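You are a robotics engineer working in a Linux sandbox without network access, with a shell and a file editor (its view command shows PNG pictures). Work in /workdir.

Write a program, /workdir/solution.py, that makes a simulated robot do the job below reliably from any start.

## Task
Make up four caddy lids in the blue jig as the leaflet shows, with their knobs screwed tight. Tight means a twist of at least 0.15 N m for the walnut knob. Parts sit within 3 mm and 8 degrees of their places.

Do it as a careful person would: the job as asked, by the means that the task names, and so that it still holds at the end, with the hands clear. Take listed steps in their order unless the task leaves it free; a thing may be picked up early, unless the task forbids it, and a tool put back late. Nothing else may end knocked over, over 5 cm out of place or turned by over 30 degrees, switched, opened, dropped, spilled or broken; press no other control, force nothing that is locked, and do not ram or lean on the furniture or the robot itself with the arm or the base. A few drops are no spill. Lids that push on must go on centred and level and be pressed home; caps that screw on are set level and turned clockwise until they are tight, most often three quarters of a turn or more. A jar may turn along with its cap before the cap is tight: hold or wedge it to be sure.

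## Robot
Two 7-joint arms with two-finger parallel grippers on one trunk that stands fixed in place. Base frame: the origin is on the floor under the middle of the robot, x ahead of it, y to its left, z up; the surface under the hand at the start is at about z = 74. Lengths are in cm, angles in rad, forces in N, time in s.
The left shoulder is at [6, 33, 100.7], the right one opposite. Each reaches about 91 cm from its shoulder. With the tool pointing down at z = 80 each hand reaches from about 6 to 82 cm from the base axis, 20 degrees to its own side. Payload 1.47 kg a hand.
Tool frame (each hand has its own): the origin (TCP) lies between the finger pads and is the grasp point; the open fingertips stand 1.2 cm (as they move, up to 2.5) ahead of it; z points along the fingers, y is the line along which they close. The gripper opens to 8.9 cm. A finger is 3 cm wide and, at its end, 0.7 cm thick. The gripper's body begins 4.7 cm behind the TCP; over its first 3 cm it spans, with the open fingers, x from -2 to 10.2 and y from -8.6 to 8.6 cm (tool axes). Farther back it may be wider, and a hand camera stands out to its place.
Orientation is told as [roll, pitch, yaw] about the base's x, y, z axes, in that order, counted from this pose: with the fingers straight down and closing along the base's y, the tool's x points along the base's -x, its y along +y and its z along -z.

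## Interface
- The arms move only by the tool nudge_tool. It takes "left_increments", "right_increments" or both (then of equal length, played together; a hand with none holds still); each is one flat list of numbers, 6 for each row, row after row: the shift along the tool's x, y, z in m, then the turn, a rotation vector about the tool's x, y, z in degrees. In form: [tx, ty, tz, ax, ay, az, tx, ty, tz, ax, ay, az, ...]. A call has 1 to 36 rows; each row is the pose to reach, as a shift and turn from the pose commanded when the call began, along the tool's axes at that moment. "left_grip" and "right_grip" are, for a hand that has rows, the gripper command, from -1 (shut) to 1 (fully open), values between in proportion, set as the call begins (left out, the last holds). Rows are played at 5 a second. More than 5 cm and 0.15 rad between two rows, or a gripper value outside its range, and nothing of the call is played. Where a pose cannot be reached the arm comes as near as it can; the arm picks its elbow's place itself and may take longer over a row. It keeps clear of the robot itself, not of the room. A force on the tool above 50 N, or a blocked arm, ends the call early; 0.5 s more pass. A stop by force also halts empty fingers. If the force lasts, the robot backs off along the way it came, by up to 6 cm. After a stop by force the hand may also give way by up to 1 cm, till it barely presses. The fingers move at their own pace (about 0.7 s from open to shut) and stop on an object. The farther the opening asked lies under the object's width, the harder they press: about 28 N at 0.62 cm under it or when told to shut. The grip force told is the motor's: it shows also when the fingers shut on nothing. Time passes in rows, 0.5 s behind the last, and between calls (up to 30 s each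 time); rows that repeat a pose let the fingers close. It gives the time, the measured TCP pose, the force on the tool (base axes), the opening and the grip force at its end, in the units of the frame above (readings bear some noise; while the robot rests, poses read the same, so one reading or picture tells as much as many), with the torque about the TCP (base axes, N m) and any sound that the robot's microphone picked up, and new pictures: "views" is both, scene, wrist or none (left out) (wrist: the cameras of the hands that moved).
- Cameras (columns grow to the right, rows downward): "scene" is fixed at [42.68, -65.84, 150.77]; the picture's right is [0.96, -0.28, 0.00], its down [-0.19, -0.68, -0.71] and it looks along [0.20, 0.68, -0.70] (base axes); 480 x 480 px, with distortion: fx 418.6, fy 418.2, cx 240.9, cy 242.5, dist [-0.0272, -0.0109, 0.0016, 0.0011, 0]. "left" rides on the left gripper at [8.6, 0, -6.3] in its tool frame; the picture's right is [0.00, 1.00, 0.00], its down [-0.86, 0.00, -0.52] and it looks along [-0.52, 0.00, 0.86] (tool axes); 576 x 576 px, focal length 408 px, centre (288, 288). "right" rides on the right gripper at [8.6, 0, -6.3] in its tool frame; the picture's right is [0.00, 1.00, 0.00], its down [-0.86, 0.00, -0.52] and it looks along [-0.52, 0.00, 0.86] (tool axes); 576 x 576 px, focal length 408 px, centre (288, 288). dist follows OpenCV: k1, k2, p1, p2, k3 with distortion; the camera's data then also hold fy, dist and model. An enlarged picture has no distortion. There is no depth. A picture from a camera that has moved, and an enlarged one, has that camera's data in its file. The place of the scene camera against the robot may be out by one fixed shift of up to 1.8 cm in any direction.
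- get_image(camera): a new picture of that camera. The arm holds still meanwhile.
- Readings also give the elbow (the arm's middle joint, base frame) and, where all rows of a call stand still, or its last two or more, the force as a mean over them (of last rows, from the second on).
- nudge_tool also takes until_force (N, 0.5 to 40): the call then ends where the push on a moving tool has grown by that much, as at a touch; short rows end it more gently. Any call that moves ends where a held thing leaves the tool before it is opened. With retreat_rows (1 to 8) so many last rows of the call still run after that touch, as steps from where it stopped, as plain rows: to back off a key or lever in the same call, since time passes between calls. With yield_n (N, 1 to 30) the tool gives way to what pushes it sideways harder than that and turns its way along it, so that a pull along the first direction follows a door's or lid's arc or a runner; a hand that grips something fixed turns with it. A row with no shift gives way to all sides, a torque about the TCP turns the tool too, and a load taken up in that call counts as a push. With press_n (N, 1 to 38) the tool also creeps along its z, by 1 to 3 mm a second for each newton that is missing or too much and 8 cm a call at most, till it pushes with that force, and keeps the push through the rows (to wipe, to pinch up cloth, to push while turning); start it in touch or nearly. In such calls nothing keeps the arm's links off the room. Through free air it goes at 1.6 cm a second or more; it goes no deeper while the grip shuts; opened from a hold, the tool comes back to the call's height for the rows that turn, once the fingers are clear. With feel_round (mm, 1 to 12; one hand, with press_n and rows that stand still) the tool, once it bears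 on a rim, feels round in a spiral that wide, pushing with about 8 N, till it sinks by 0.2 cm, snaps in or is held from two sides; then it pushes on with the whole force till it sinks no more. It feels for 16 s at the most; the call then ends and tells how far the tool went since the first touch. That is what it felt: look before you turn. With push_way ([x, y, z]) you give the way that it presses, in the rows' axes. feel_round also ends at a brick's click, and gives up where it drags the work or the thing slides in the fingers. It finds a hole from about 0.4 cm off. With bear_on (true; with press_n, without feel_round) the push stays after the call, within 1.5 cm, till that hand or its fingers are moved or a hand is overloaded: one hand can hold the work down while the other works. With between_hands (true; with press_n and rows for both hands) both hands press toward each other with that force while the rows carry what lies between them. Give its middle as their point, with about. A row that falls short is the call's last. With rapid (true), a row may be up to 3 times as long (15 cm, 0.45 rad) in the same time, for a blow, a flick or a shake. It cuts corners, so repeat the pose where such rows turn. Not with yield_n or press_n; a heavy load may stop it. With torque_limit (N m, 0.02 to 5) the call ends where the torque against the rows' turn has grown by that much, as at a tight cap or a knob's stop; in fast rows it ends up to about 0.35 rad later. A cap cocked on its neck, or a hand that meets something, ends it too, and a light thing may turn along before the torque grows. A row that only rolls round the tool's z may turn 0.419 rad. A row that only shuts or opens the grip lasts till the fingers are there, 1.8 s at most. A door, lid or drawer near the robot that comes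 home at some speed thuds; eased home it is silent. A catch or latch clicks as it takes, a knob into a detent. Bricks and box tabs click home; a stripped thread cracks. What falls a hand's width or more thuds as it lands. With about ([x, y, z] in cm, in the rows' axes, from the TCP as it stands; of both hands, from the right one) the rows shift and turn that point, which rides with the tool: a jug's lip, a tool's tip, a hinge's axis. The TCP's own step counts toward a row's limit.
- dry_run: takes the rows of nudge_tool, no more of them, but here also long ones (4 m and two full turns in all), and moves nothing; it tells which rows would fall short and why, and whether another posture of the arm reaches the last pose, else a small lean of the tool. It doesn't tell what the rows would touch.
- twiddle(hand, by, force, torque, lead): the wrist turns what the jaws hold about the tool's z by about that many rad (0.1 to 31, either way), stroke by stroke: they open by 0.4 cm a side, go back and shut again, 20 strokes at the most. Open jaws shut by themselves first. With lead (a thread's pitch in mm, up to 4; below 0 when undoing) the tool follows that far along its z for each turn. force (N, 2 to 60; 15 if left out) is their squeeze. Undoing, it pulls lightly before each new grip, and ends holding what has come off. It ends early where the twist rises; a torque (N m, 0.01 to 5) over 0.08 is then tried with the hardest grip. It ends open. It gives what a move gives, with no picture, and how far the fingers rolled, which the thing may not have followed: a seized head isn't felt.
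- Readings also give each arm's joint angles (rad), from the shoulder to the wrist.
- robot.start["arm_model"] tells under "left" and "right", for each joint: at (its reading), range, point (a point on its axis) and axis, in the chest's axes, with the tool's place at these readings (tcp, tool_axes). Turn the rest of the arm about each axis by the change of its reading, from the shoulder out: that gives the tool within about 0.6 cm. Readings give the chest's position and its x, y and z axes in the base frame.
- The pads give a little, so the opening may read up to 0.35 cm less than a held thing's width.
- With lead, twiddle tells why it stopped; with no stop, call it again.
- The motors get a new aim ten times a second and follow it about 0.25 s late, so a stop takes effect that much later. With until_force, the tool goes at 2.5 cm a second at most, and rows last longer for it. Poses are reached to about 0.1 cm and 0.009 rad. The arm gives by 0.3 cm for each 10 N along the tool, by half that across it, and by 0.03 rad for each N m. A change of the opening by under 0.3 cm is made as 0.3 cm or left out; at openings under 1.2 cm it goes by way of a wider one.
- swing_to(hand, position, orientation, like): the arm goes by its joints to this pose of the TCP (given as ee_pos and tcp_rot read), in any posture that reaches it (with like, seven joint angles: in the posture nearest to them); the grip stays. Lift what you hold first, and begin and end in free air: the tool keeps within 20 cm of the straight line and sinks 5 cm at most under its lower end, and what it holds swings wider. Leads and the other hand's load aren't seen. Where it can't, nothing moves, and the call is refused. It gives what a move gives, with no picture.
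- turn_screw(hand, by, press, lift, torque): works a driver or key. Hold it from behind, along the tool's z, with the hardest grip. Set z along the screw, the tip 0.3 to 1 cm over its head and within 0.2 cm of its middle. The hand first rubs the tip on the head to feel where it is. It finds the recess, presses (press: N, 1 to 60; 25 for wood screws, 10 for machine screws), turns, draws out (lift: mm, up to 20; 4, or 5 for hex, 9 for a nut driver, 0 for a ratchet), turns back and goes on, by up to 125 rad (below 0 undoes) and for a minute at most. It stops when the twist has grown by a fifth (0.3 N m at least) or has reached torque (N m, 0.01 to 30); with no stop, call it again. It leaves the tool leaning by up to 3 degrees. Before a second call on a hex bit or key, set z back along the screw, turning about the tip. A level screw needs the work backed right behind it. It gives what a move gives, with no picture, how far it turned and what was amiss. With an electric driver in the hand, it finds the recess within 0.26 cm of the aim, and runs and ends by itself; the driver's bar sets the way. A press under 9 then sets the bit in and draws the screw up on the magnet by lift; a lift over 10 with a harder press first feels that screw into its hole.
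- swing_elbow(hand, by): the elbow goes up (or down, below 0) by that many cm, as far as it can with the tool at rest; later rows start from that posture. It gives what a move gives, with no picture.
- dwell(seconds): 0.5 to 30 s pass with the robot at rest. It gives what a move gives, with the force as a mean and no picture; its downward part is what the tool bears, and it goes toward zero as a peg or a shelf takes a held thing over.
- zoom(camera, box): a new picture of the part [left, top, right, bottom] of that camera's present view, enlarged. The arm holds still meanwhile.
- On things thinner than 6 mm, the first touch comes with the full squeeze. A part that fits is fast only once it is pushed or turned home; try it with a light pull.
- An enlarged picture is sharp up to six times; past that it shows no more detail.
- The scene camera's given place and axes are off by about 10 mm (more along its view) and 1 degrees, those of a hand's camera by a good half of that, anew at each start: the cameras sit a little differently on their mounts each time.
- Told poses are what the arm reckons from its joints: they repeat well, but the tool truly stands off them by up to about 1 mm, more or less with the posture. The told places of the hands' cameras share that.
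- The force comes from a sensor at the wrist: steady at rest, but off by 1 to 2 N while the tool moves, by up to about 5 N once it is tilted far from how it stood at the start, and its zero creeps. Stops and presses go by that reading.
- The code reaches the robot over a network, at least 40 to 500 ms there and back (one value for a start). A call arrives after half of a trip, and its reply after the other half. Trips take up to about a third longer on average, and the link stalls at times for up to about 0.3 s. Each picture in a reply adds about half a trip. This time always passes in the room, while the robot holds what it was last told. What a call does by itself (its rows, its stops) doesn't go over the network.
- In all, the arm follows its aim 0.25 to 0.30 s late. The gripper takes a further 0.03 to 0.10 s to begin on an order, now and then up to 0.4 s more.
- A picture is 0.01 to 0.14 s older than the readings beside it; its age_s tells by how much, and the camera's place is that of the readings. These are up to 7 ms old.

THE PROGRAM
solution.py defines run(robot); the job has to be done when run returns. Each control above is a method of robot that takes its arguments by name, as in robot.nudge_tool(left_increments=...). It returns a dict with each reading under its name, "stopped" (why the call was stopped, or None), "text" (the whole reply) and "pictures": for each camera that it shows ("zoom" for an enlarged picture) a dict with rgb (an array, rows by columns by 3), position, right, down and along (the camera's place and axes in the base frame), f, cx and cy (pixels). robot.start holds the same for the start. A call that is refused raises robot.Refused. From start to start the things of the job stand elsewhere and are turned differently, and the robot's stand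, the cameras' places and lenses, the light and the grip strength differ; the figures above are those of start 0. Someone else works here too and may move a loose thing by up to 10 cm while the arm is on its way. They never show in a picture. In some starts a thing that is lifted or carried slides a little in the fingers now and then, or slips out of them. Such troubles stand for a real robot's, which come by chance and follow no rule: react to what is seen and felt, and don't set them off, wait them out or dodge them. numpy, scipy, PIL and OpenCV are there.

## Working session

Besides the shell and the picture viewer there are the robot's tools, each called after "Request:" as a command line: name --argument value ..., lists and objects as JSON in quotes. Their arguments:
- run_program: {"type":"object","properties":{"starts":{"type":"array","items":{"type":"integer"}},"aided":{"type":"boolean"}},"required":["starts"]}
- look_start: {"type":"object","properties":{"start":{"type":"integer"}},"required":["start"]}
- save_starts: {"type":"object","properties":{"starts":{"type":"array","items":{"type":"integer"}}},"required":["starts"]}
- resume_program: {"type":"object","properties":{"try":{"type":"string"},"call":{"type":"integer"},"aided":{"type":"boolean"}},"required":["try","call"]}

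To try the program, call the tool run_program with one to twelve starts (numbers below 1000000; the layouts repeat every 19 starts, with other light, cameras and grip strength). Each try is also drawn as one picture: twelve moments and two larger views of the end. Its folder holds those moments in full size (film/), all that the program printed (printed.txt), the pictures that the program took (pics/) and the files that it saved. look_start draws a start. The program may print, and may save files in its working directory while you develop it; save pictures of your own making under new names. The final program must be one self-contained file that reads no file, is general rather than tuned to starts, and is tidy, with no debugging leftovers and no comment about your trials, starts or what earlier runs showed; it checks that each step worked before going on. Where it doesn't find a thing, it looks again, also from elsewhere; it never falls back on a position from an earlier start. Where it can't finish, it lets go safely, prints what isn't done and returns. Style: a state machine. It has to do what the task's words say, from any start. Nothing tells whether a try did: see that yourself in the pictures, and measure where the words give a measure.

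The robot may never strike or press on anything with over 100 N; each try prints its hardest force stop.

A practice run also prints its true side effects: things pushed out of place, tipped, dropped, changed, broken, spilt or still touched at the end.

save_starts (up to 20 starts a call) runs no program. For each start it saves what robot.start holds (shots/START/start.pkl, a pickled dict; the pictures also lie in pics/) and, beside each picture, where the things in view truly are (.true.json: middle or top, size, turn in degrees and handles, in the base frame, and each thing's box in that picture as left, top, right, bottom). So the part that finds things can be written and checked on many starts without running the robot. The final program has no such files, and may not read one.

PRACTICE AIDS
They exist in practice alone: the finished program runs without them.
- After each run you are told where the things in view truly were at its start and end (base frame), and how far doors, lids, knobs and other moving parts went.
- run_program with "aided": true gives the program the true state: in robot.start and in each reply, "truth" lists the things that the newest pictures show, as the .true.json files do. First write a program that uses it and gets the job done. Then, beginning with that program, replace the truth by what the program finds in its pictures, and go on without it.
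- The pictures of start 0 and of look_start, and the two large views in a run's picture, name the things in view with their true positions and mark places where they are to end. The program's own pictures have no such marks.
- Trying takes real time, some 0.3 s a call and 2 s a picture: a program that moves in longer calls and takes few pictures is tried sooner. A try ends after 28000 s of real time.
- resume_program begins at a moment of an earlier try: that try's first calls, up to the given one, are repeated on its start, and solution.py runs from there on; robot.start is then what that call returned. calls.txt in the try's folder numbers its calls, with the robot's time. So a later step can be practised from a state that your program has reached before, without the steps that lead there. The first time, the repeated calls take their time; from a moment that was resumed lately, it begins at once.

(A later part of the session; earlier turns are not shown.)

```bash
cd /workdir && cat src/70_job.py
```

```text
# ---------------------------------------------------------------- the job

TIGHT = 0.15            # N m
AIMED_TWIST = 0.19      # N m
PATIENCE = 30           # how many tries and setbacks in a row may bring the job no further
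# Viewpoints: how far the wrist is wound in degrees, how the hand leans, and the camera's distance.
CALIBRATION_VIEWS = ((35, -0.3, 28), (35, 0, 22), (110, 0, 25), (180, 0.35, 26), (250, 0, 25),
                     (145, 0.15, 28), (70, -0.15, 26), (215, 0.2, 24))
CLOSE_VIEWS = ((35, 0.1, 21), (115, 0.1, 21), (180, 0.5, 21), (245, 0.1, 21))
WIDE_VIEWS = ((30, 0.15, 36), (75, 0.15, 30))


class Job:
    """The state machine. Each state is a method that returns the next state, or None at the end."""

    def __init__(self, robot):
        self.robot = robot
        self.arms = [Arm(robot, side) for side in ("right", "left")]
        self.bench = self.planner = self.plan = None
        self.uncalibrated = []      # the arms whose camera's mount is still to be found
        self.busy = None            # the arm that is over the table
        self.held = None            # the held part's pose in the tool's frame
        self.seat = None            # where the held part is to come to rest
        self.leads = []             # points that call for a close look
        self.inspected = []         # points that have had one since a part was last lost
        self.twists = {}            # by pocket, the twist that its knob was seen to bear
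        self.idle_twist = 0.0       # what the wrist reads with the fingers open
        self.most_in = 0            # the most parts that the jig has held so far
        self.fruitless = self.searches = self.attempts = 0

    def run(self):
        state = self.locate_jig
        while state is not None:
            try:
                state = state()
            except Exception as setback:
                print(f"{state.__name__}: {setback}")
                self.fruitless += 1
                if state == self.finish:
                    break
                state = self.recover if self.fruitless < PATIENCE + 4 else self.finish
        self.report()

    # -------- moves

    def travel(self, arm, goal, height=84.0, opening=None, step=4.0):
        """Takes the hand to the goal, by way of an easier posture if the arm cannot follow from its present one."""
        def arrives():
            poses = arm.path(arm.aim, goal, step) if self.planner is None \
                else self.planner.route(arm, goal, height, step, opening or arm.opening)
            possible = arm.can_play(poses)
            if possible:
                arm.follow(poses, opening)
            return possible

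        if not arm.contorted and arrives():
            return
        for station in (goal, Pose.tool(goal.pos, goal.yaw)):
            arm.go(self.high_over(arm, arm.aim), step)
            arm.confirm_free()
            arm.unwind(self.high_over(arm, station))
            if arrives():
                return
        raise OutOfReach(f"the {arm.side} hand cannot get there")

    def high_over(self, arm, pose):
        high = arm.drawn_in(pose.at_height(max(pose.pos[2], 97)), 8)
        return self.planner.kept_clear(arm, high) if self.planner else high

    def park(self, arm):
        self.travel(arm, arm.resting_pose, height=92.0)

    def call_in(self, arm):
        """Gives the room over the table to this arm."""
        if self.busy is not arm:
            for other in self.arms:
                if other is not arm and self.busy in (other, None):
                    self.park(other)
            self.busy = arm

    def handiest(self, point):
        return min(self.arms, key=lambda arm: np.linalg.norm(point - arm.shoulder) - 5 * (arm is self.busy))

    def view_of(self, arm, point, swing, pitch, distance):
        """A picture of a point from one of the viewpoints."""
        hand = Pose.tool((0, 0, 0), arm.bearing(point) + arm.sign * np.radians(swing), pitch)
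        camera = hand @ LOOK
        hand = hand.shifted(point - distance * camera.rot[:, 2] - camera.pos)
        self.call_in(arm)
        self.travel(arm, self.planner.kept_clear(arm, hand) if self.planner else arm.drawn_in(hand), opening=OPEN)
        return arm.look()

    def views_of(self, arm, point, viewpoints):
        """Yields a picture of a point from each of the viewpoints that the arm can get to."""
        for viewpoint in viewpoints:
            with suppress(OutOfReach):
                yield self.view_of(arm, point, *viewpoint)

    def note(self, arm, view):
        """Takes in what a picture shows of the table. Returns the loose parts in it."""
        self.bench.hide_stacks(view, arm.jig)
        shown = [part for kind in KINDS[min(self.bench.stacks):] for part in self.bench.note_parts(view, kind)]
        self.bench.note_table(view)
        self.bench.loose = [part for part in self.bench.loose if self.bench.tall_gap(part.pose.pos) > 0]
        return [part for part in shown if part in self.bench.loose]

    def lose_track(self, point):
        """A part has been left somewhere about this point."""
        self.leads.insert(0, np.r_[point[:2], TABLE + 1.5])
        self.inspected, self.searches = [], 0

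    def add_leads(self, clues):
        for clue in clues:
            near = any(arm.slack(Pose.tool(clue, 0, 0.8)) > -10 for arm in self.arms)
            if near and all(np.linalg.norm((clue - point)[:2]) > 5 for point in self.inspected + self.leads):
                self.leads.append(clue)

    def count_in(self, pocket):
        self.bench.stacks[pocket] += 1
        if sum(self.bench.stacks) > self.most_in:
            self.most_in, self.fruitless = sum(self.bench.stacks), 0
        self.inspected, self.searches = [], 0
        self.leads = [] if self.bench.due else [self.bench.jig.pos]

    def doubt(self, pocket):
        """Strikes a stack's uppermost part. A close look will count it in again or have it put in anew."""
        if self.bench.stacks[pocket]:
            self.bench.stacks[pocket] -= 1
            self.lose_track(seat_of(self.bench.jig, pocket, CORE).pos)

    def height_over_seat(self):
        return (self.plan.arm.pose @ self.held).pos[2] - self.seat.pos[2]

    def confirm_hold(self):
        if not self.plan.arm.pressing:
            raise Setback(f"the {self.plan.part.kind.name} is not in the {self.plan.arm.side} hand")

    # -------- states: finding things

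    def locate_jig(self):
        yaws = np.radians(np.arange(-90, 90, 6))
        jig, match = max((find_jig(View(picture), yaws) for picture in self.robot.start["pictures"].values()),
                         key=itemgetter(1))
        for arm, ahead, aside in product(self.arms, (55, 70), (0, 25)):
            if match < 0.6:
                view = self.view_of(arm, np.array([ahead, arm.sign * aside, TABLE]), 35, 0.15, 45)
                jig, match = find_jig(view, yaws)
        if match < 0.6:
            raise Setback("the jig is nowhere to be seen")
        self.bench, self.uncalibrated = Bench(jig), list(self.arms)
        return self.calibrate

    def calibrate(self):
        """Finds how one hand's camera sits from views of the jig, then surveys that hand's side of the table."""
        arm, views, sightings = self.uncalibrated.pop(0), [], []
        for view in self.views_of(arm, self.bench.jig.pos, CALIBRATION_VIEWS):
            views.append(view)
            sighted = sight_jig(view, self.bench.jig)
            if sighted:
                sightings.append((view.told, sighted))
            if len(sightings) == 5:
                break
        if len(sightings) < 4:
            raise Setback(f"the {arm.side} camera does not make out the jig")
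        arm.mount, arm.jig = calibrate(sightings, self.bench.jig)
        self.bench.jig = arm.jig
        for view in views:
            view.camera = view.told.nudged(arm.mount)
        arm.bench = table_colour(views, arm.jig)
        for view in views:
            view.bench = arm.bench
            self.bench.note_table(view)
        for aside in (10, 34):
            self.note(arm, self.view_of(arm, arm.jig.pos + (0, arm.sign * aside, 0), 30, 0.15, 44))
        if self.uncalibrated:
            return self.calibrate
        self.planner = Planner(self.bench, self.arms)
        return self.choose

    def lookouts(self):
        """Where to search from: round the last close look and the parts that are due, then all over the table."""
        points = self.inspected[:1]
        if not self.bench.missing():
            points += [part.pose.pos for part in self.bench.parts(self.bench.due)]
        points += [self.bench.jig.pos + (ahead, aside, 0) for aside in (-42, -20, 0, 20, 42) for ahead in (-8, 10)]
        return [(point, *viewpoint) for viewpoint in WIDE_VIEWS for point in points]

    def choose(self):
        self.plan = None
        if self.fruitless >= PATIENCE:
            return self.finish
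        if self.leads:
            return self.inspect
        if self.bench.due is None:
            return self.finish
        can_search = self.searches < len(self.lookouts())
        if can_search and self.bench.missing():
            return self.search
        self.plan = self.planner.next_plan(self.busy)
        if self.plan:
            return self.approach
        return self.search if can_search else self.finish

    def search(self):
        """Looks over a stretch of the table, from a new place each time. The last resort is to look in each pocket."""
        point, *viewpoint = self.lookouts()[self.searches]
        self.searches += 1
        arm = self.handiest(point)
        view = self.view_of(arm, point, *viewpoint)
        clues = find_clues([view], [self.bench.evidence(view)], self.bench.due)
        self.note(arm, view)
        if self.bench.missing():
            self.add_leads(clues[:2])
            if self.searches == len(self.lookouts()):
                self.add_leads(arm.jig @ (JIG.POCKETS + UP * CORE.body))
        return self.choose

    def inspect(self):
        """Looks at one point from all round, for a part that may lie there in any attitude."""
        point = self.leads.pop(0)
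        self.inspected.append(point)
        arm, kind = self.handiest(point), self.bench.due
        viewpoints = CLOSE_VIEWS if arm.swing(arm.aim) < np.radians(140) else CLOSE_VIEWS[::-1]
        views = list(self.views_of(arm, point, viewpoints))
        if len(views) < 2:
            raise OutOfReach(f"the {arm.side} camera cannot get round the place")
        evidence = [self.bench.evidence(view) for view in views] if kind else []
        clues = find_clues(views, evidence, kind) if kind else []
        near = [clue for clue in clues if np.linalg.norm((clue - point)[:2]) < 7]
        pose, merit = max((find_astray(views, evidence, kind, clue) for clue in near[:3]),
                          key=itemgetter(1), default=(None, 0))
        if merit > 0.6:
            self.admit(arm, kind, pose)
        else:
            self.bench.recount(views)
        for view in views:
            self.note(arm, view)
        if self.bench.missing():
            self.add_leads(clues[:3])
        else:
            self.leads = self.leads if self.bench.due is None else []
        return self.choose

    def admit(self, arm, kind, pose):
        """Takes on the books a part that a close look has turned up."""
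        pocket = next((pocket for pocket in self.bench.open_pockets(kind)
                       if sits(kind, pose, seat_of(arm.jig, pocket, kind))), None)
        if pocket is not None and (kind is not KNOB or pocket in self.twists):
            self.count_in(pocket)
        elif pose.tilt < (0.06 if kind.square else 0.2) and abs(pose.pos[2] - TABLE) < 0.25:
            self.bench.loose.append(Part(kind, Pose.level(pose.pos, pose.yaw).at_height(TABLE)))
        else:
            self.bench.loose.append(Part(kind, pose, astray=True, pocket=pocket))

    # -------- states: taking a part

    def approach(self):
        """Looks at the part from close by, and goes on only if it lies as planned."""
        plan = self.plan
        arm, part, before = plan.arm, plan.part, plan.part.pose
        self.fruitless += 1
        self.call_in(arm)
        self.travel(arm, plan.take.backed(LOOK_BACK), opening=plan.opening)
        if part.astray:
            return self.take
        if part not in self.note(arm, arm.look()):
            if part in self.bench.loose:
                self.bench.loose.remove(part)
            if self.bench.missing():
                self.lose_track(before.pos)
            return self.choose
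        spin = wrap(part.pose.yaw - before.yaw, QUARTER) if part.kind.square else 0
        shift = part.pose.pos - before.pos
        plan.take = plan.take.spun(spin, before.pos).shifted(shift * (1, 1, 0))
        moved = abs(spin) > 0.15 or np.linalg.norm(shift * (1, 1, 8)) > 2
        if moved or not self.planner.allows(arm, plan.take, plan.opening, part):
            return self.choose
        return self.take

    def take(self):
        plan = self.plan
        arm, part, kind = plan.arm, plan.part, plan.part.kind
        self.bench.loose.remove(part)
        arm.follow(arm.path(arm.aim, plan.take.backed(3.5), 1.5))
        if arm.lower(plan.take, 7, 0.45) > 0.4:
            raise Setback(f"the fingers met something on their way down to the {kind.name}")
        arm.grip(max(0, plan.width - kind.squeeze))
        self.confirm_hold()
        self.attempts = 0
        if part.pocket is not None:
            self.seat = Pose(part.pose.pos)
            return self.start_thread
        self.held = in_hand(part.pose, arm.pose if part.astray else plan.take)
        return self.carry

    def carry(self):
        plan = self.plan
        arm, kind = plan.arm, plan.part.kind
        hover = plan.put.shifted(UP * 6) if plan.pocket is None else plan.put.backed(kind.hover)
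        load = np.concatenate([hand_points(arm.opening), self.held @ kind.shape.corners])
        height = self.bench.clear_height() + max(-(load @ pose.rot[2]).min()
                                                 for pose in [arm.aim] + arm.path(arm.aim, hover, 50))
        if arm.aim.pos[2] < height:
            arm.go(arm.aim.at_height(height), 1.2)
        self.confirm_hold()
        self.travel(arm, hover, height, step=3.0)
        self.confirm_hold()
        return self.put_down if plan.pocket is None else self.align

    def see_held(self):
        """Brings the held part's pose up to date. Returns the picture without the part, and whether it was made out."""
        arm, kind = self.plan.arm, self.plan.part.kind
        view = arm.look()
        pose, support = find_held(view, kind, arm.pose @ self.held)
        if support > 0.4:
            self.held = arm.pose.inverse() @ pose
        view.blank(arm.pose @ self.held @ (kind.shape.corners * 1.06 - UP * 0.1))
        return view, support > 0.4

    def put_down(self):
        """Lowers the part to the table, with the hand's lean suited to how the part lies in the fingers by now."""
        plan = self.plan
        arm, kind = plan.arm, plan.part.kind
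        spot = plan.put @ self.held @ kind.middle
        self.see_held()
        for _, rest in self.planner.rests(kind, self.held, plan.opening):
            put = Pose.level([*spot[:2], TABLE], plan.put.yaw) @ rest
            if self.planner.allows(arm, put, plan.opening):
                plan.put = put
                break
        arm.follow(arm.path(arm.aim, plan.put.shifted(UP * 6), 2.0))
        if arm.lower(plan.put.shifted(UP * 1.0), 5, 0.5) > 1.2:
            self.bench.bare &= ~GRID.round(spot, 2.5)
            raise Setback("the place on the table is taken")
        gap = (plan.put @ hand_points(plan.opening))[:, 2].min() - TABLE
        arm.lower(plan.put.shifted(-UP * min(0.5, gap - 0.1)), 4, 0.15)
        self.let_go()
        self.lose_track(spot)
        return self.choose

    def let_go(self):
        """Opens the fingers and draws the hand back."""
        arm = self.busy
        arm.grip(arm.opening + 1.2)
        self.held = None
        clear = arm.aim.shifted(UP * 2.5)
        arm.play(arm.path(arm.aim, clear, 1.0) + arm.path(clear, clear.backed(LOOK_BACK - 2.5), 2.5))

    # -------- states: putting it in

    def align(self):
        """Finds the held part and its seat in one picture, so that the camera's errors cancel."""
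        plan = self.plan
        arm, kind = plan.arm, plan.part.kind
        view, made_out = self.see_held()
        if not made_out or abs(arm.opening - kind.width) > 0.25:
            raise Setback(f"the {kind.name} does not lie properly in the fingers")
        seat, yaw = self.see_seat(view), (arm.pose @ self.held).yaw
        self.seat = Pose.level(seat.pos, yaw + (wrap(seat.yaw - yaw, QUARTER) if kind.square else 0))
        goal = self.seat @ self.held.inverse()
        if (room(goal.shifted(UP * 0.15) @ hand_points(plan.opening), self.bench.boxes()) <= 0
                or not arm.reaches(goal, 0.3) or (kind is KNOB and (plan.put.inverse() @ goal).tilt > 0.1)):
            raise Setback(f"the {kind.name} has slid too far in the fingers")
        return self.insert

    def see_seat(self, view):
        """Where the held part is to rest, going by what the picture shows beneath it."""
        plan = self.plan
        arm, kind = plan.arm, plan.part.kind
        expected = seat_of(arm.jig, plan.pocket, kind)
        self.bench.hide_stacks(view, arm.jig, but=plan.pocket)
        if kind is CORE:
            jig, support = fit([view], JIG, arm.jig, (0.2, 0.2, 0.04, 0.001, 0.001, 0.005))
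            seat = seat_of(jig, plan.pocket, kind)
        else:
            under = KINDS[KINDS.index(kind) - 1]
            pose, support = find_seated(view, under, seat_of(arm.jig, plan.pocket, under), 0.2)
            if support < 0.52:
                self.doubt(plan.pocket)
                raise Setback(f"the {under.name} of lid {plan.pocket + 1} no longer sits in its place")
            seat = pose.shifted(UP * (kind.seat - under.seat))
        return seat if support > 0.4 and apart(seat, expected) < 0.35 else expected

    def insert(self):
        """Lowers the part until it bears. One that has caught on an edge is felt in, or else looked at anew."""
        arm, kind = self.plan.arm, self.plan.part.kind
        goal = self.seat @ self.held.inverse()
        if arm.lower(goal.shifted(UP * (kind.lead_in + 0.6)), 8, 0.5) < 0.3:
            arm.lower(goal.shifted(-UP * 0.5), 3 if kind is KNOB else 6, 0.15)
        near = kind.lead_in + 0.3 if self.attempts else 0.9
        for _ in range(2):
            if kind.snag < self.height_over_seat() < near and arm.pressing:
                arm.feel_round(8)
        self.confirm_hold()
        if not -0.35 < self.height_over_seat() < (0.45 if kind is KNOB else 0.3):
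            return self.retry
        return self.start_thread if kind is KNOB else self.release

    def retry(self):
        self.attempts += 1
        if self.attempts > 2:
            self.doubt(self.plan.pocket)
            raise Setback(f"the {self.plan.part.kind.name} does not go in")
        return self.carry

    def release(self):
        """Lets go, and confirms in a picture that the part lies where it belongs."""
        arm, kind = self.plan.arm, self.plan.part.kind
        self.let_go()
        pose, support = find_seated(arm.look(), kind, self.seat, 0.6)
        if support < 0.45 or not sits(kind, pose, self.seat):
            raise Setback(f"the {kind.name} does not sit in its place")
        self.count_in(self.plan.pocket)
        return self.choose

    # -------- states: screwing a knob on

    def stroke(self, angle, **options):
        """Turns the hand about the knob's axis; a negative angle screws on, and then the hand sinks with the knob."""
        arm = self.plan.arm
        count = int(np.ceil(abs(angle) / (0.4 if arm.aim.tilt > np.pi - 0.008 else 0.14)))
        return arm.play([arm.aim.spun(part, self.seat.pos).shifted(UP * PITCH * min(part, 0) / (2 * np.pi))
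                         for part in np.linspace(0, angle, count + 1)[1:]], **options)

    def new_grip(self):
        """Lets go of the knob, winds the wrist back and takes the knob again."""
        arm = self.plan.arm
        arm.grip(KNOB.width + 1.2)
        self.stroke(self.planner.scope(arm, arm.aim, self.seat.pos, 1))
        self.idle_twist = (self.idle_twist + self.twist()) / 2
        arm.grip(0)
        self.confirm_hold()

    def twist(self):
        """The wrist's torque about the knob's axis, in N m."""
        arm = self.plan.arm
        return arm.read("moment")[2] + np.cross((arm.pose.pos - self.seat.pos) / 100, arm.read("force"))[2]

    def look_past_knob(self):
        view = self.plan.arm.look()
        view.blank(Pose(self.seat.pos + UP * 0.15) @ (KNOB.shape.corners * 1.25))
        return view

    def start_thread(self):
        """Gives the knob its first turn under a light push."""
        arm = self.plan.arm
        arm.go(arm.aim.shifted(-UP * 0.07))
        self.stroke(-self.planner.scope(arm, arm.aim, self.seat.pos, -1), torque_limit=0.1)
        self.confirm_hold()
        return self.try_thread

    def try_thread(self):
        """Lifts the knob in small steps. If the thread has caught, the lid comes along and is set back at once."""
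        plan = self.plan
        arm, resting = plan.arm, seat_of(plan.arm.jig, plan.pocket, TOP)
        start, before = arm.pose, self.look_past_knob()
        for _ in range(10):
            arm.go(arm.aim.shifted(UP * 0.12))
            lift = arm.pose.pos[2] - start.pos[2]
            if lift > 0.12 and find_rise(before, self.look_past_knob(), resting) > 0.11:
                self.held = None
                arm.go(arm.aim.shifted(-UP * lift), 0.15)
                arm.grip(KNOB.width + 1.2)
                arm.go(grasp(KNOB, self.seat, arm.aim.yaw, plan.pitch))
                return self.screw
            if lift > 0.45:
                break
        self.held = self.held or in_hand(self.seat, start)
        return self.retry

    def screw(self):
        """Strokes until the twist rises."""
        arm, turned = self.plan.arm, 0.0
        while turned < 2 * np.pi * (THREAD / PITCH + 3):
            self.new_grip()
            scope = self.planner.scope(arm, arm.aim, self.seat.pos, -1)
            if scope < 0.3:
                break
            if self.stroke(-scope, torque_limit=0.1):
                return self.tighten
            turned += scope
        raise Setback("the knob does not come tight")

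    def tighten(self):
        """Turns on in small steps until the knob bears the aimed twist, or the fingers can give no more."""
        arm, twists, borne = self.plan.arm, [0.0, 0.0], [0.0]
        while max(borne) < AIMED_TWIST and len(borne) - np.argmax(borne) < 12:
            if self.planner.scope(arm, arm.aim, self.seat.pos, -1) < 0.2:
                self.new_grip()
            self.stroke(-0.12)
            twists.append(self.twist() - self.idle_twist)
            borne.append(np.mean(twists[-3:]))
        if max(borne) < 0.1:
            self.attempts += 1
            if self.attempts > 5:
                raise Setback("the knob does not come tight")
            return self.screw
        self.twists[self.plan.pocket] = max(borne)
        self.seat = seat_of(arm.jig, self.plan.pocket, KNOB).shifted(-UP * THREAD)
        return self.release

    # -------- states: setbacks and the end

    def recover(self):
        """Frees the hand after a setback, and has the place of the mishap looked at."""
        plan, arm = self.plan, self.busy
        if self.planner is None:
            return self.locate_jig if self.fruitless < 3 else self.finish
        if plan:
            self.planner.failed += [(plan.arm, plan.take), (plan.arm, plan.put)]
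        if self.held and arm.pressing:
            _, put = self.planner.set_down(arm, plan.part.kind, self.held, plan.opening, arm.aim)
            if put is None:
                return self.finish
            self.plan = replace(plan, put=put, pocket=None)
            return self.carry
        if plan and self.bench.missing():
            self.lose_track(arm.pose @ (2 * UP))
        self.plan = None
        if arm.aim.pos[2] < 86:
            self.let_go()
        self.held = None
        return self.choose

    def finish(self):
        """Puts down what a hand may still hold, and clears the table."""
        arm = self.busy
        if arm and arm.pressing:
            if self.held:
                arm.lower(arm.aim.at_height(TABLE), 5, 0.5)
            self.let_go()
        for arm in self.arms:
            if self.busy in (arm, None):
                self.park(arm)

    def report(self):
        stacks = self.bench.stacks if self.bench else [0] * len(JIG.POCKETS)
        undone = [f"{kind.name} of lid {pocket + 1}" for pocket, count in enumerate(stacks) for kind in KINDS[count:]]
        undone += [f"tightening of lid {pocket + 1}" for pocket, twist in self.twists.items() if twist < TIGHT]
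        print("Not done: " + ", ".join(undone) if undone else "All four lids are made up and tight.")
        for pocket, twist in sorted(self.twists.items()):
            print(f"The knob of lid {pocket + 1} bore {twist:.3f} N m.")


def run(robot):
    Job(robot).run()
```

```bash
cd /workdir && cat dev/snap.py dev/wrap.py | head -120; ls runs | tail -30; cat dev/ends.py
```

```text
from lib import *
import pickle,time,sys
_pickle=pickle
np.set_printoptions(suppress=True,linewidth=200,precision=2)
_w=open('/workdir/dev/wrap.py').read()
exec(_w[_w.index('def _unsnap'):_w.index('def _trace')])
from replay import draw,save,benchmap
class Snap:
    """job state from a run's snapshot at/just before call i"""
    Refused=KeyError
    cache={}
    def __init__(s,run,i,name=None):
        if run not in s.cache:
            s.cache.clear()
            s.cache[run]=pickle.load(open(f'/workdir/runs/{run}/log.pkl','rb')),pickle.load(open(f'/workdir/runs/{run}/snaps.pkl','rb'))
        (s.start,s.log),s.snaps=s.cache[run]
        s.key=[k for k in s.snaps if k[0]<=i and name in(None,k[1])][-1]
        s.job=Job(s);_unsnap(s.job,s.snaps[s.key],s);s.i=s.key[0]
        s.arms={a.side:a for a in s.job.arms};s.bench=s.job.bench
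        def view_of(arm,*a,**k):
            v=s.view(s.i);s.job.busy=s.arm;return v
        s.job.view_of=view_of
    def get_image(s,camera):
        r=s.log[s.i-1][2];return dict(r,pictures={c:dict(p,rgb=cv2.imdecode(p['rgb'],1)) for c,p in r['pictures'].items()})
    def view(s,i=None):
        i=s.i if i is None else i
        while s.log[i][0]!='get_image': i+=1
        s.i=i+1;s.arm=arm=s.arms[s.log[i][1]['camera']]
        j=i-1
        while j>=0 and (s.log[j][0] in('get_image','dry_run') or isinstance(s.log[j][2],str)): j-=1
        arm.reply=s.log[j][2] if j>=0 else s.start;arm.aim=arm.pose
        return arm.look()


# ---- development wrapper
import pickle as _pickle, time as _time, traceback as _tb, os as _os


class _Log:
    def __init__(self, robot):
        self._r, self.start, self.Refused, self.log = robot, robot.start, robot.Refused, []
        self.t = 0

    def __getattr__(self, name):
        def call(**k):
            try:
                r = getattr(self._r, name)(**k)
            except self.Refused as e:
                self.log.append((name, k, str(e))); raise
            self.t = r.get("time_s", self.t)
            q = dict(r)
            if r.get("pictures"):
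                q["pictures"] = {c: dict(p, rgb=cv2.imencode(".png", p["rgb"])[1]) for c, p in r["pictures"].items()}
            self.log.append((name, k, q))
            return r
        return call


_STATES = ("locate_jig calibrate choose search inspect approach take carry put_down align insert retry release "
           "start_thread try_thread screw tighten recover finish").split()
_BEFORE = {}
_snaps = {}


def _snap(job):
    d = {k: v for k, v in job.__dict__.items() if k not in _STATES and k != "robot"}
    keep = [(a, a.robot, a.reply) for a in job.arms]
    for a in job.arms:
        a.robot, a.reply = None, {k: v for k, v in a.reply.items() if k != "pictures"}
    import zlib
    try:
        memo = {}
        def enc(o):
            if isinstance(o, Kind): return ("@kind", o.name)
            if type(o) in (Pose, Part, Plan, Arm, Bench, Planner):
                if id(o) in memo: return ("@ref", id(o))
                memo[id(o)] = 1
                return ("@obj", type(o).__name__, id(o), {k: enc(v) for k, v in o.__dict__.items()})
            if isinstance(o, list): return [enc(v) for v in o]
            if isinstance(o, tuple): return ("@tuple", [enc(v) for v in o])
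            if isinstance(o, dict): return {k: enc(v) for k, v in o.items()}
            if isinstance(o, np.ndarray) and o.size > 10000 and o.dtype != bool: return o.astype(np.float16)
            return o
        return zlib.compress(_pickle.dumps(enc(d)), 1)
    finally:
        for a, r, q in keep:
            a.robot, a.reply = r, q


def _unsnap(job, blob, robot):
    import zlib
    memo, G = {}, globals()
    def dec(o):
        if isinstance(o, tuple):
            if o[0] == "@kind": return next(k for k in KINDS if k.name == o[1])
            if o[0] == "@ref": return memo[o[1]]
            if o[0] == "@tuple": return tuple(dec(v) for v in o[1])
            x = memo[o[2]] = object.__new__(G[o[1]])
            x.__dict__.update({k: dec(v) for k, v in o[3].items()})
            return x
        if isinstance(o, list): return [dec(v) for v in o]
        if isinstance(o, dict): return {k: dec(v) for k, v in o.items()}
        if isinstance(o, np.ndarray) and o.dtype == np.float16: return o.astype(np.float32)
        return o
    job.__dict__.update(dec(_pickle.loads(zlib.decompress(blob))))
    for a in job.arms:
        a.robot = robot


def _trace(job, robot, out):
    np.set_printoptions(suppress=True, linewidth=200, precision=2)
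    def say(*a):
        out(" ".join(str(x) for x in a))
    job.say = say
    def info(name):
        p = job.plan
        a = p.arm if p else job.busy
        if name == "calibrate": return f"{a.mount[:3]} {np.degrees(a.mount[3:])} {job.bench.jig.pos} {[len(job.bench.parts(k)) for k in KINDS]}"
        if name == "choose" and p: return f"{p.part.kind.name}{' ASTRAY' * p.part.astray} {p.part.pose.pos} {a.side} cost {p.cost:.1f} pitch {np.degrees(p.pitch):.0f} swing {np.degrees(a.swing(p.take)):.0f}>{np.degrees(a.swing(p.put)):.0f} pocket {p.pocket}"
        if name in ("search", "inspect"): return f"{job.bench.stacks} {[len(job.bench.parts(k)) for k in KINDS]} leads {np.array(job.leads).round(1).tolist()}"
023_start2007
023_start2008
023_start2009
023_start2010
023_start2011
024_start2012
024_start2013
024_start2014
024_start2015
024_start2016
024_start2017
024_start2018
024_start2019
024_start2020
024_start2021
024_start2022
024_start2023
025_start123456
025_start2024
025_start2025
025_start2026
025_start2027
025_start2028
025_start2029
025_start2030
025_start345678
025_start55555
025_start777001
025_start912345
026_start912345
import sys,glob,cv2,numpy as np,os
ims=[]
for d in sorted(glob.glob(f'/workdir/runs/{sys.argv[1]}_*')):
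    f=sorted(x for x in glob.glob(d+'/pics/*.png') if 'scene' not in x)
    f.sort(key=lambda x:int(os.path.basename(x).split('_')[0]))
    im=cv2.imread(f[-2])[60:460,88:488];im=np.ascontiguousarray((255*(im/255)**.8).astype(np.uint8));cv2.putText(im,os.path.basename(d),(5,20),0,.6,(0,255,255),2);ims.append(im)
ims+=[ims[0]*0]*(-len(ims)%4)
cv2.imwrite('/workdir/tmp/a.png',np.vstack([np.hstack(ims[i:i+4]) for i in range(0,len(ims),4)]))
```

```bash
cd /workdir && cat src/40_arm.py src/60_plan.py
```

```text
# ---------------------------------------------------------------- arms

OPEN = 8.9
SWING_LIMIT = np.radians(18)
LOOK = Pose([8.6, 0, -6.3], np.array([[0, 1, 0], [-0.856, 0, -0.517], [-0.517, 0, 0.856]]).T)
WRIST = np.array([(x, y, z) for x, z in ((-11.5, -22.5), (-7.6, -20)) for y in (-4, 0, 4)])


def fingertip(opening):
    """How far the fingertips stand ahead of the TCP."""
    return np.interp(opening, (0, 2.6, 4.4, 5.6, 7.0, OPEN), (2.46, 2.52, 2.4, 2.22, 1.92, 1.24))


def finger_points(opening, sections):
    """Points over both fingers, from sections of (half width, depth outward of the pad, way behind the tip)."""
    return np.array([(share * half, side * (opening / 2 + depth), fingertip(opening) - back)
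                     for half, depth, back in sections for share in np.linspace(-1, 1, 5) for side in (1, -1)])


def hand_points(opening):
    """Points over the fingers, and a little outside the gripper's body and the camera, that may meet something."""
    fingers = finger_points(opening, ((1.2, 0, 0), (1.2, 0.7, 0), (1.4, 0, 0.8), (1.4, 1.0, 0.8), (1.5, 0, 1.6),
                                      (1.5, 1.3, 1.6), (1.5, 1.7, 2.6), (1.5, 2.0, 3.5), (1.7, 3.1, 5.1),
                                      (2, 4.2, 6.8)))
    ribs = ((2.4, 3, -4.4), (-2.4, 3, -4.4), (-5.7, 2, -7.7), (-5.7, 2, -12.8), (-4.4, 3, -19), (0, 5.8, -17),
            (6.5, 2, -4.4), (8.5, 2, -4.4), (10.6, 2, -4.4), (10.6, 2, -9), (4, 4, -30), (-4, 4, -30))
    return np.concatenate([fingers, [(x, side * half, z) for x, half, z in ribs for side in (-1, 0, 1)]])


def grasp(kind, part, yaw, pitch):
    """The tool's pose at which the pads bear on the middle of a level part in the usual way."""
    hand, grip = Pose.tool((0, 0, 0), yaw, pitch), kind.grips[0]
    pad = hand @ np.array([(x, 0, fingertip(kind.width) - back)
                           for x in np.linspace(-1.2, 1.2, 13) for back in np.arange(0, 3, 0.1)])
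    rise = max(kind.tip_height, TABLE + 0.1 - part.pos[2]) - pad[:, 2].min()
    bearing = pad[np.abs(pad[:, 2] + rise - grip.frame.pos[2]) < grip.halves[1]]
    return hand.shifted(part.pos + [*-bearing[:, :2].mean(0), rise])


class Arm:
    """One arm with its hand camera. It keeps track of the commanded pose, from which all rows count."""

    def __init__(self, robot, side):
        self.robot, self.side = robot, side
        self.sign = 1 if side == "left" else -1
        self.model, self.chest = robot.start["arm_model"][side], np.array(robot.start["chest position"])
        joints = self.model["point"] + self.chest
        self.shoulder = joints[1]
        self.span = np.linalg.norm(joints[3] - joints[1]) + np.linalg.norm(joints[4] - joints[3])
        self.reply = robot.start
        self.aim = self.pose
        wrist = self.pose.inverse() @ joints[4]
        self.wrist_back, self.wrist_aside = -wrist[2], np.linalg.norm(wrist[:2])
        self.mount, self.bench, self.jig = np.zeros(6), None, None

    def read(self, name):
        return np.array(self.reply[f"{self.side}_{name}"])

    @property
    def pose(self):
        return Pose(self.read("ee_pos"),
                    Rotation.from_euler("xyz", self.read("tcp_rot")).as_matrix() @ turn([0, np.pi, 0]))

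    @property
    def opening(self):
        return float(self.read("width"))

    @property
    def resting_pose(self):
        place = np.array([36, self.sign * 50, 100.0])
        return Pose.tool(place, self.bearing(place) + self.sign * 0.7)

    def bearing(self, pos):
        return np.arctan2(*(pos - self.shoulder)[1::-1])

    def swing(self, pose):
        """How far the wrist is wound from its stop, at which the camera faces the shoulder: 0 to 2 pi."""
        return (self.sign * (pose.yaw - self.bearing(pose.pos))) % (2 * np.pi)

    def slack(self, pose):
        """How much of the arm's length is left over at this pose."""
        shoulder = pose.inverse() @ self.shoulder
        return self.span - np.hypot(np.linalg.norm(shoulder[:2]) - self.wrist_aside, shoulder[2] + self.wrist_back)

    def reaches(self, pose, slack=0.5):
        return self.slack(pose) > slack and abs(self.swing(pose) - np.pi) < np.pi - SWING_LIMIT

    def drawn_in(self, pose, slack=0.8):
        """The pose, brought as far toward the shoulder as it takes to reach it."""
        inward = unit((self.shoulder - pose.pos) * (1, 1, 0))
        for _ in range(200):
            if self.slack(pose) > slack:
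                break
            pose = pose.shifted(0.25 * inward)
        return pose

    def path(self, start, goal, step):
        """Poses along a straight line; the hand turns the way that stays clear of the wrist's stop."""
        spin = wrap(goal.yaw - start.yaw)
        if abs(spin) > 0.2 or apart(start, goal) > 5:
            wound = self.read("joint angles")[6] + np.pi if start is self.aim else np.pi
            wound += wrap(self.swing(start) - wound)
            spin = self.sign * (self.swing(goal) - wound) + self.bearing(goal.pos) - self.bearing(start.pos)
        lean = turn_vector((turn(UP * spin) @ start.rot).T @ goal.rot)
        count = int(np.ceil(max(1, np.linalg.norm(goal.pos - start.pos) / step,
                                np.hypot(spin, np.linalg.norm(lean)) / 0.13)))
        return [Pose(start.pos + (goal.pos - start.pos) * t, turn(UP * spin * t) @ start.rot @ turn(lean * t))
                for t in np.arange(1, count + 1) / count]

    def rows(self, poses):
        steps = [self.aim.inverse() @ pose for pose in poses]
        return {f"{self.side}_increments":
                [float(x) for step in steps for x in (*step.pos / 100, *np.degrees(turn_vector(step.rot)))]}

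    def play(self, poses, opening=None, **options):
        """Plays the poses as rows. Returns whether the arm was stopped or fell short."""
        if opening is not None:
            options[f"{self.side}_grip"] = float(np.clip(2 * opening / OPEN - 1, -1, 1))
        for first in range(0, len(poses), 36):
            rows = poses[first:first + 36]
            self.reply = self.robot.nudge_tool(**self.rows(rows), **options)
            miss = rows[-1].inverse() @ self.pose
            astray = np.linalg.norm(miss.pos) > 0.35 or miss.tilt > 0.03 or abs(miss.yaw) > 0.03
            if self.reply["stopped"] or astray:
                self.aim = self.pose
                return True
            self.aim = rows[-1].nudged(0.2 * np.r_[miss.pos, turn_vector(miss.rot)])
        return False

    def go(self, goal, step=4.0, **options):
        return self.play(self.path(self.aim, goal, step), **options)

    def can_play(self, poses):
        some = poses[::-1][::int(np.ceil(len(poses) / 36))][::-1]
        return "would fall short" not in self.robot.dry_run(**self.rows(some))["text"]

    def grip(self, opening):
        """Moves the fingers and waits until they rest."""
        for _ in range(3):
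            before = self.opening
            self.play([self.aim] * 2, opening)
            if abs(self.opening - opening) < 0.2 or abs(self.opening - before) < 0.05 or self.pressing:
                break

    def feel_round(self, force):
        """Presses the held part down and feels in a small spiral for its way in."""
        down = self.aim.rot.T @ -UP
        self.reply = self.robot.nudge_tool(**self.rows([self.aim] * 3), press_n=force, feel_round=3,
                                           push_way=down.tolist())
        self.aim = self.pose

    @property
    def pressing(self):
        """Whether the fingers press on something."""
        return float(self.read("grip_force")) > 8 and self.opening > 0.3

    @property
    def contorted(self):
        """Whether the wrist has flipped over or the elbow hangs low."""
        joints = self.read("joint angles")
        return joints[5] < -0.1 or abs(joints[4]) > 1.7 or self.read("elbow")[2] < self.shoulder[2]

    def easy_posture(self, pose):
        """Joint angles with the elbow up, roughly those of this pose."""
        wrist = pose.backed(self.wrist_back).pos
        offset = wrist - self.shoulder
        out = np.linalg.norm(offset[:2]) - self.wrist_aside
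        bend = np.arccos(np.clip(np.hypot(out, offset[2]) / self.span, 0, 1))
        shoulder, elbow = np.arctan2(out, offset[2]) - bend - 0.25, 2 * bend + 0.4
        lean = np.arcsin(pose.rot[:2, 2] @ unit(offset[:2]))
        return np.array([-self.sign * self.bearing(wrist), shoulder, 0, elbow, 0, np.pi - shoulder - elbow - lean,
                         self.swing(pose) - np.pi])

    def pose_at(self, angles):
        """The tool's pose at these joint angles."""
        model = self.model
        pose = Pose(model["tcp"], np.transpose(model["tool_axes"]))
        for at, point, axis, angle in list(zip(model["at"], model["point"], model["axis"], angles))[::-1]:
            rot = turn(unit(np.array(axis)) * (angle - at))
            pose = Pose(point - rot @ point, rot) @ pose
        return pose.shifted(self.chest)

    def swing_to(self, goal, like):
        """Goes to the goal by the joints. Returns whether the robot found a way."""
        rot = Rotation.from_matrix(goal.rot @ turn([0, np.pi, 0])).as_euler("xyz")
        try:
            self.reply = self.robot.swing_to(hand=self.side, position=goal.pos.tolist(), orientation=rot.tolist(),
                                             like=like.tolist())
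        except self.robot.Refused:
            return False
        self.aim = self.pose
        self.confirm_free()
        return True

    def unwind(self, goal):
        """Swings into the easy posture at the goal, in stages if the robot finds no way there at once."""
        easy = self.easy_posture(goal)
        if not self.swing_to(goal, easy):
            for angles in np.linspace(self.read("joint angles"), easy, 6)[1:-1]:
                stage = self.pose_at(angles)
                self.swing_to(stage.at_height(max(stage.pos[2], goal.pos[2])), angles)
            self.swing_to(goal, easy)

    def confirm_free(self):
        if self.reply["stopped"]:
            raise Setback(f"the {self.side} hand was {self.reply['stopped']}")

    def follow(self, poses, opening=None):
        """Plays the poses and insists on arriving; an arm that only lags behind is let catch up."""
        short = self.play(poses, opening)
        for _ in range(3):
            if short and not self.reply["stopped"] and np.linalg.norm(self.pose.pos - poses[-1].pos) < 1.5:
                short = self.go(poses[-1])
        self.confirm_free()
        if short:
            raise Setback(f"the {self.side} hand did not arrive")

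    def lower(self, goal, force, step):
        """Goes straight to the goal until a touch. Returns how far short of it the hand stopped."""
        self.go(goal, step, until_force=force)
        return np.linalg.norm(self.pose.pos - goal.pos)

    def look(self):
        """A new picture, with the fingers blanked out."""
        view = View(self.robot.get_image(camera=self.side)["pictures"][self.side], self.mount, self.bench)
        fingers = finger_points(self.opening, ((1.2, -0.05, -0.25), (1.2, 0.9, -0.25), (1.6, -0.05, 1),
                                               (1.6, 1.6, 1), (1.6, -0.05, 6), (2.2, 5, 5)))
        for side in (1, -1):
            view.blank(self.pose @ fingers[fingers[:, 1] * side > 0])
        return view


# ---------------------------------------------------------------- planning

PITCHES = np.radians([0, 6, -6, 10, -10, 15, -15, 22, -22, 30, -30, 38, 46, 52, 58])
FINGER_ROOM = 1.6       # how much wider than a part the fingers open to take it
LOOK_BACK = 8.0         # how far back along the fingers a part is looked at before it is taken
AWKWARD = 8.0           # the cost from which it may pay to set a part down nearer first
FIRST_TURN = 1.6        # the least turn that a knob is given before the fingers first let go


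@dataclass
class Plan:
    """Which arm takes which part, and the tool's poses to take it and to put it down."""
    cost: float
    arm: Arm
    part: Part
    take: Pose
    put: Pose
    width: float            # of what the fingers close on
    opening: float          # with which they come down
    pocket: int = None      # None where the part is put down on the table
    pitch: float = 0.0      # how the hand leans over the pocket


def in_hand(part, take):
    """A part's pose in the frame of the tool that takes it, with its y turned to the closing line."""
    held = take.inverse() @ part
    return held @ Pose.level((0, 0, 0), held.inverse().yaw)


class Planner:
    """Weighs the ways of taking a part and putting it down by reach, room and lean."""

    def __init__(self, bench, arms):
        self.bench, self.arms = bench, arms
        self.failed = []

    def crowding(self, pose, hand, boxes):
        """How hemmed in the hand is at a pose and on its way there; infinite if it does not fit."""
        gap = min(self.bench.tall_gap(pose.backed(back) @ hand) for back in (0, LOOK_BACK / 2, LOOK_BACK))
        low = room(pose @ np.concatenate([hand, WRIST]), boxes) if gap > 0.5 else 0
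        return 3 * max(0, 1.2 - low) + 2 * max(0, 2 - gap) if low > 0.3 else np.inf

    def strain(self, arm, pose):
        """How awkward a pose is for the arm; infinite if it cannot be taken."""
        if not (arm.reaches(pose, 0.6) and arm.reaches(pose.backed(LOOK_BACK), 0.3)):
            return np.inf
        out = np.linalg.norm((pose.backed(10).pos - arm.shoulder)[:2])
        misgivings = sum(other is arm and apart(tried, pose) < 2 and np.trace(tried.rot.T @ pose.rot) > 2.7
                         for other, tried in self.failed)
        askew = np.linalg.norm(pose.rot[:2, 2]) - pose.rot[:2, 2] @ unit((pose.pos - arm.shoulder)[:2])
        return (0.6 * max(0, 3 - arm.slack(pose)) + 0.1 * max(0, 35 - out) + 3 * misgivings ** 2 + 2 * askew ** 2
                + 3 * max(0, abs(arm.swing(pose) - np.pi) - 2.5) + 2 * max(0, -arm.sign * arm.bearing(pose.pos) - 0.7))

    def allows(self, arm, pose, opening, part=None):
        """Whether the arm can take this pose, with room for the hand among all things but this part."""
        return self.strain(arm, pose) + self.crowding(pose, hand_points(opening), self.bench.boxes(part)) < np.inf

    def scope(self, arm, pose, axis, way):
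        """How far the hand can turn about the plumb line through axis: anticlockwise for way 1."""
        hand, angle = hand_points(KNOB.width + FINGER_ROOM), 0.0
        while angle < 6:
            turned = pose.spun(way * (angle + 0.1), axis)
            if (arm.slack(turned) < 0.5 or abs(arm.swing(turned) - np.pi) > np.pi - SWING_LIMIT - 0.15
                    or self.bench.tall_gap(turned @ hand) < 1):
                break
            angle += 0.1
        return angle

    # -------- straight into the jig

    def grasps(self, arm, kind, place, pitch, boxes, turning=False):
        """Usual tool poses for a level part, each with its cost. With turning there is room to start a thread."""
        hand, options = hand_points(kind.width + FINGER_ROOM), []
        for yaw in place.yaw + np.arange(0, 2 * np.pi - 0.01, QUARTER if kind.square else np.pi / 12):
            pose = grasp(kind, place, yaw, pitch)
            cost = self.strain(arm, pose)
            if cost < np.inf:
                cost += self.crowding(pose, hand, boxes)
            if turning and cost < np.inf:
                scope = self.scope(arm, pose, place.pos, -1)
                cost += 0.3 * max(0, 4 - scope) if scope >= FIRST_TURN else np.inf
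            if cost < np.inf:
                options.append((cost, pose))
        return options

    def direct(self, parts):
        """The cheapest plan for each pair of a part and a pocket."""
        plans, kind = {}, self.bench.due
        boxes = {part: self.bench.boxes(part) for part in (*parts, None)}
        for pitch, arm in product(PITCHES[np.abs(PITCHES) < np.radians(16 if kind is KNOB else 31)], self.arms):
            takes = [(*option, part) for part in parts
                     for option in self.grasps(arm, kind, part.pose, pitch, boxes[part])]
            puts = [(*option, pocket) for pocket in self.bench.open_pockets(kind) if takes for option in
                    self.grasps(arm, kind, seat_of(arm.jig, pocket, kind), pitch, boxes[None], turning=kind is KNOB)]
            for (first, take, part), (second, put, pocket) in product(takes, puts):
                cost = 7 * abs(pitch) + first + second + 0.15 * abs(wrap(take.yaw - put.yaw))
                if (part, pocket) not in plans or cost < plans[part, pocket].cost:
                    plans[part, pocket] = Plan(cost, arm, part, take, put, kind.width, kind.width + FINGER_ROOM,
                                               pocket, pitch)
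        return plans

    def in_place(self, part):
        """The plan for screwing on a knob that stands on its stud."""
        place, boxes = Pose(part.pose.pos), self.bench.boxes(part)
        plans = [Plan(cost + 7 * abs(pitch), arm, part, pose, pose, KNOB.width, KNOB.width + FINGER_ROOM,
                      part.pocket, pitch)
                 for pitch, arm in product(PITCHES[:7], self.arms)
                 for cost, pose in self.grasps(arm, KNOB, place, pitch, boxes, turning=True)]
        return min(plans, key=attrgetter("cost"), default=None)

    # -------- by way of the table

    def takes(self, part):
        """Yields cost, pose, width and opening of the ways in which a hand fits on a part as it lies."""
        boxes = self.bench.boxes(part)
        for grip, spare in product(part.kind.grips, (FINGER_ROOM, 0.8)):
            frame, tip = part.pose @ grip.frame, fingertip(grip.width)
            roll = np.arcsin(np.clip(frame.rot[2, 1], -1, 1))
            face = frame @ (lattice(1, 0.2, np.eye(3)[[0, 2]]) * (grip.halves[0], 0, grip.halves[1]) * 0.91)
            hand = np.concatenate([hand_points(grip.width + spare), finger_points(grip.width, ((1.2, 0, 0),))])
            for pitch, aside in product(PITCHES if abs(roll) < 0.75 else (), (0, 0.9, -0.9)):
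                for depth in np.arange(1.2, -2.5, -0.15):
                    pose = Pose.tool(frame.pos, frame.yaw, pitch, roll).nudged([aside, 0, depth - tip, 0, 0, 0])
                    across, _, along = (pose.inverse() @ face).T
                    area = 4 * np.prod(grip.halves) * np.mean((np.abs(across) < 1.2) & (along < tip))
                    if area < 0.3:
                        break
                    cost = self.crowding(pose, hand, boxes)
                    if cost < np.inf:
                        yield (cost + grip.cost + 2 * (FINGER_ROOM - spare) + 3 * abs(pitch) + 5 * abs(roll)
                               + abs(aside) + 4 * max(0, 1.2 - area), pose, grip.width, grip.width + spare)
                        break

    @staticmethod
    def rests(kind, held, opening):
        """Costs and tool poses, the best first, for letting a held part go over the origin so that it ends upright.

        A part that cannot be turned so far at once is laid on its side.
        """
        hand, options = hand_points(opening), []
        for pitch in np.radians(np.arange(-48, 61, 3)):
            tool = Pose.tool((0, 0, 0), 0, pitch)
            part = tool @ held
            under = (part @ kind.shape.corners)[:, 2].min()
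            drop = max(0, under - (tool @ hand)[:, 2].min() + 0.1)
            options.append((kind.cost_of_tilt(part.tilt) + (3 if kind.square else 8) * drop + 2 * abs(pitch),
                            tool.shifted([*-(part @ kind.middle)[:2], drop - under])))
        return sorted(options, key=itemgetter(0))

    def set_down(self, arm, kind, held, opening, start):
        """Cost and tool pose for putting a held part down at a free place that is handy for the arm.

        A part that is left on its side has its upper end toward the shoulder, for the next grip.
        """
        handy = arm.shoulder + 55 * unit((self.bench.jig.pos - arm.shoulder) * (1, 0.5, 0))
        hand, boxes, best = hand_points(opening), self.bench.boxes(), (np.inf, None)
        for (cost, rest), spot, yaw in product(self.rests(kind, held, opening), self.bench.free_spots(handy),
                                               start.yaw + np.arange(12) * np.pi / 6):
            if cost > best[0]:
                break
            put = Pose.level(spot, yaw) @ rest
            cost += self.strain(arm, put) + 0.04 * apart(put, start) + 0.3 * abs(wrap(yaw - start.yaw))
            if kind.cost_of_tilt((put @ held).tilt) > 10:
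                axis = (put @ held).rot[:2, 2]
                cost += 3 * (np.linalg.norm(axis) - axis @ unit((arm.shoulder - spot)[:2]))
            if cost < best[0]:
                best = min(best, (cost + self.crowding(put, hand, boxes), put), key=itemgetter(0))
        return best

    def relay(self, part):
        """The plan that brings a part, however it lies, to a free and handy place on the table."""
        options = []
        for cost, take, width, opening in self.takes(part):
            held = in_hand(part.pose, take)
            strain, arm = min(((self.strain(arm, take), arm) for arm in self.arms), key=itemgetter(0))
            if strain < np.inf:
                options.append((cost + strain + self.rests(part.kind, held, opening)[0][0],
                                Plan(cost + strain, arm, part, take, None, width, opening)))
        plans = []
        for _, plan in sorted(options, key=itemgetter(0))[:6]:
            cost, put = self.set_down(plan.arm, part.kind, in_hand(part.pose, plan.take), plan.opening, plan.take)
            if put is not None:
                plans.append(replace(plan, cost=plan.cost + cost, put=put))
        return min(plans, key=attrgetter("cost"), default=None)

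    def next_plan(self, busy):
        """Shares the parts out among the pockets and picks the next move; parts that lie astray come first."""
        parts, pockets = self.bench.parts(self.bench.due), self.bench.open_pockets(self.bench.due)
        for part in parts:
            plan = part.astray and (self.relay(part) if part.pocket is None else self.in_place(part))
            if plan:
                return plan
        parts = [part for part in parts if not part.astray]
        direct = self.direct(parts)
        costs = [[min(direct[part, pocket].cost, AWKWARD) if (part, pocket) in direct else AWKWARD
                  for pocket in pockets] for part in parts]
        pairs = [(parts[i], pockets[k]) for i, k in zip(*linear_sum_assignment(np.reshape(costs, (-1, len(pockets)))))]
        plans = [direct[pair] for pair in pairs if pair in direct]
        if all(plan.cost >= AWKWARD for plan in plans):
            relays = [self.relay(part) for part, _ in pairs]
            plans += [replace(plan, cost=plan.cost + 2) for plan in relays if plan]
        return min(plans, key=lambda plan: plan.cost + 2 * (plan.arm is not busy), default=None)

    # -------- ways

    def kept_clear(self, arm, pose):
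        """The pose, brought as far toward the shoulder as it takes to reach it and to stay off tall things."""
        pose, hand = arm.drawn_in(pose), hand_points(OPEN)
        for _ in range(15):
            if self.bench.tall_gap(pose @ hand) > 2:
                break
            pose = pose.shifted(unit((arm.shoulder - pose.pos) * (1, 1, 0)))
        return pose

    def route(self, arm, goal, height, step, opening):
        """Poses up to a height, across and down to the goal, drawn in as far as tall things and the reach ask."""
        hand, start = hand_points(opening), arm.aim
        over = [pose.at_height(max(pose.pos[2], height)) for pose in (start, goal)]
        routes = []
        for inward in (0, 5, 10, 16, 24):
            drawn = [pose.shifted(inward * unit((arm.shoulder - pose.pos) * (1, 1, 0))) for pose in over]
            stops = [start]
            for stop in (over[0], *drawn, over[1]):
                if np.linalg.norm(stop.pos - stops[-1].pos) > 0.5 and np.linalg.norm(stop.pos - goal.pos) > 0.5:
                    stops.append(stop)
            poses = [pose for a, b in zip(stops, stops[1:] + [goal]) for pose in arm.path(a, b, step)]
            margins = np.array([min(self.bench.tall_gap(pose @ hand), 5 * arm.slack(pose)) for pose in poses])
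            routes.append((np.square(np.maximum(2 - margins, 0)).sum() + 0.1 * inward, poses))
        return min(routes, key=itemgetter(0))[1]
```

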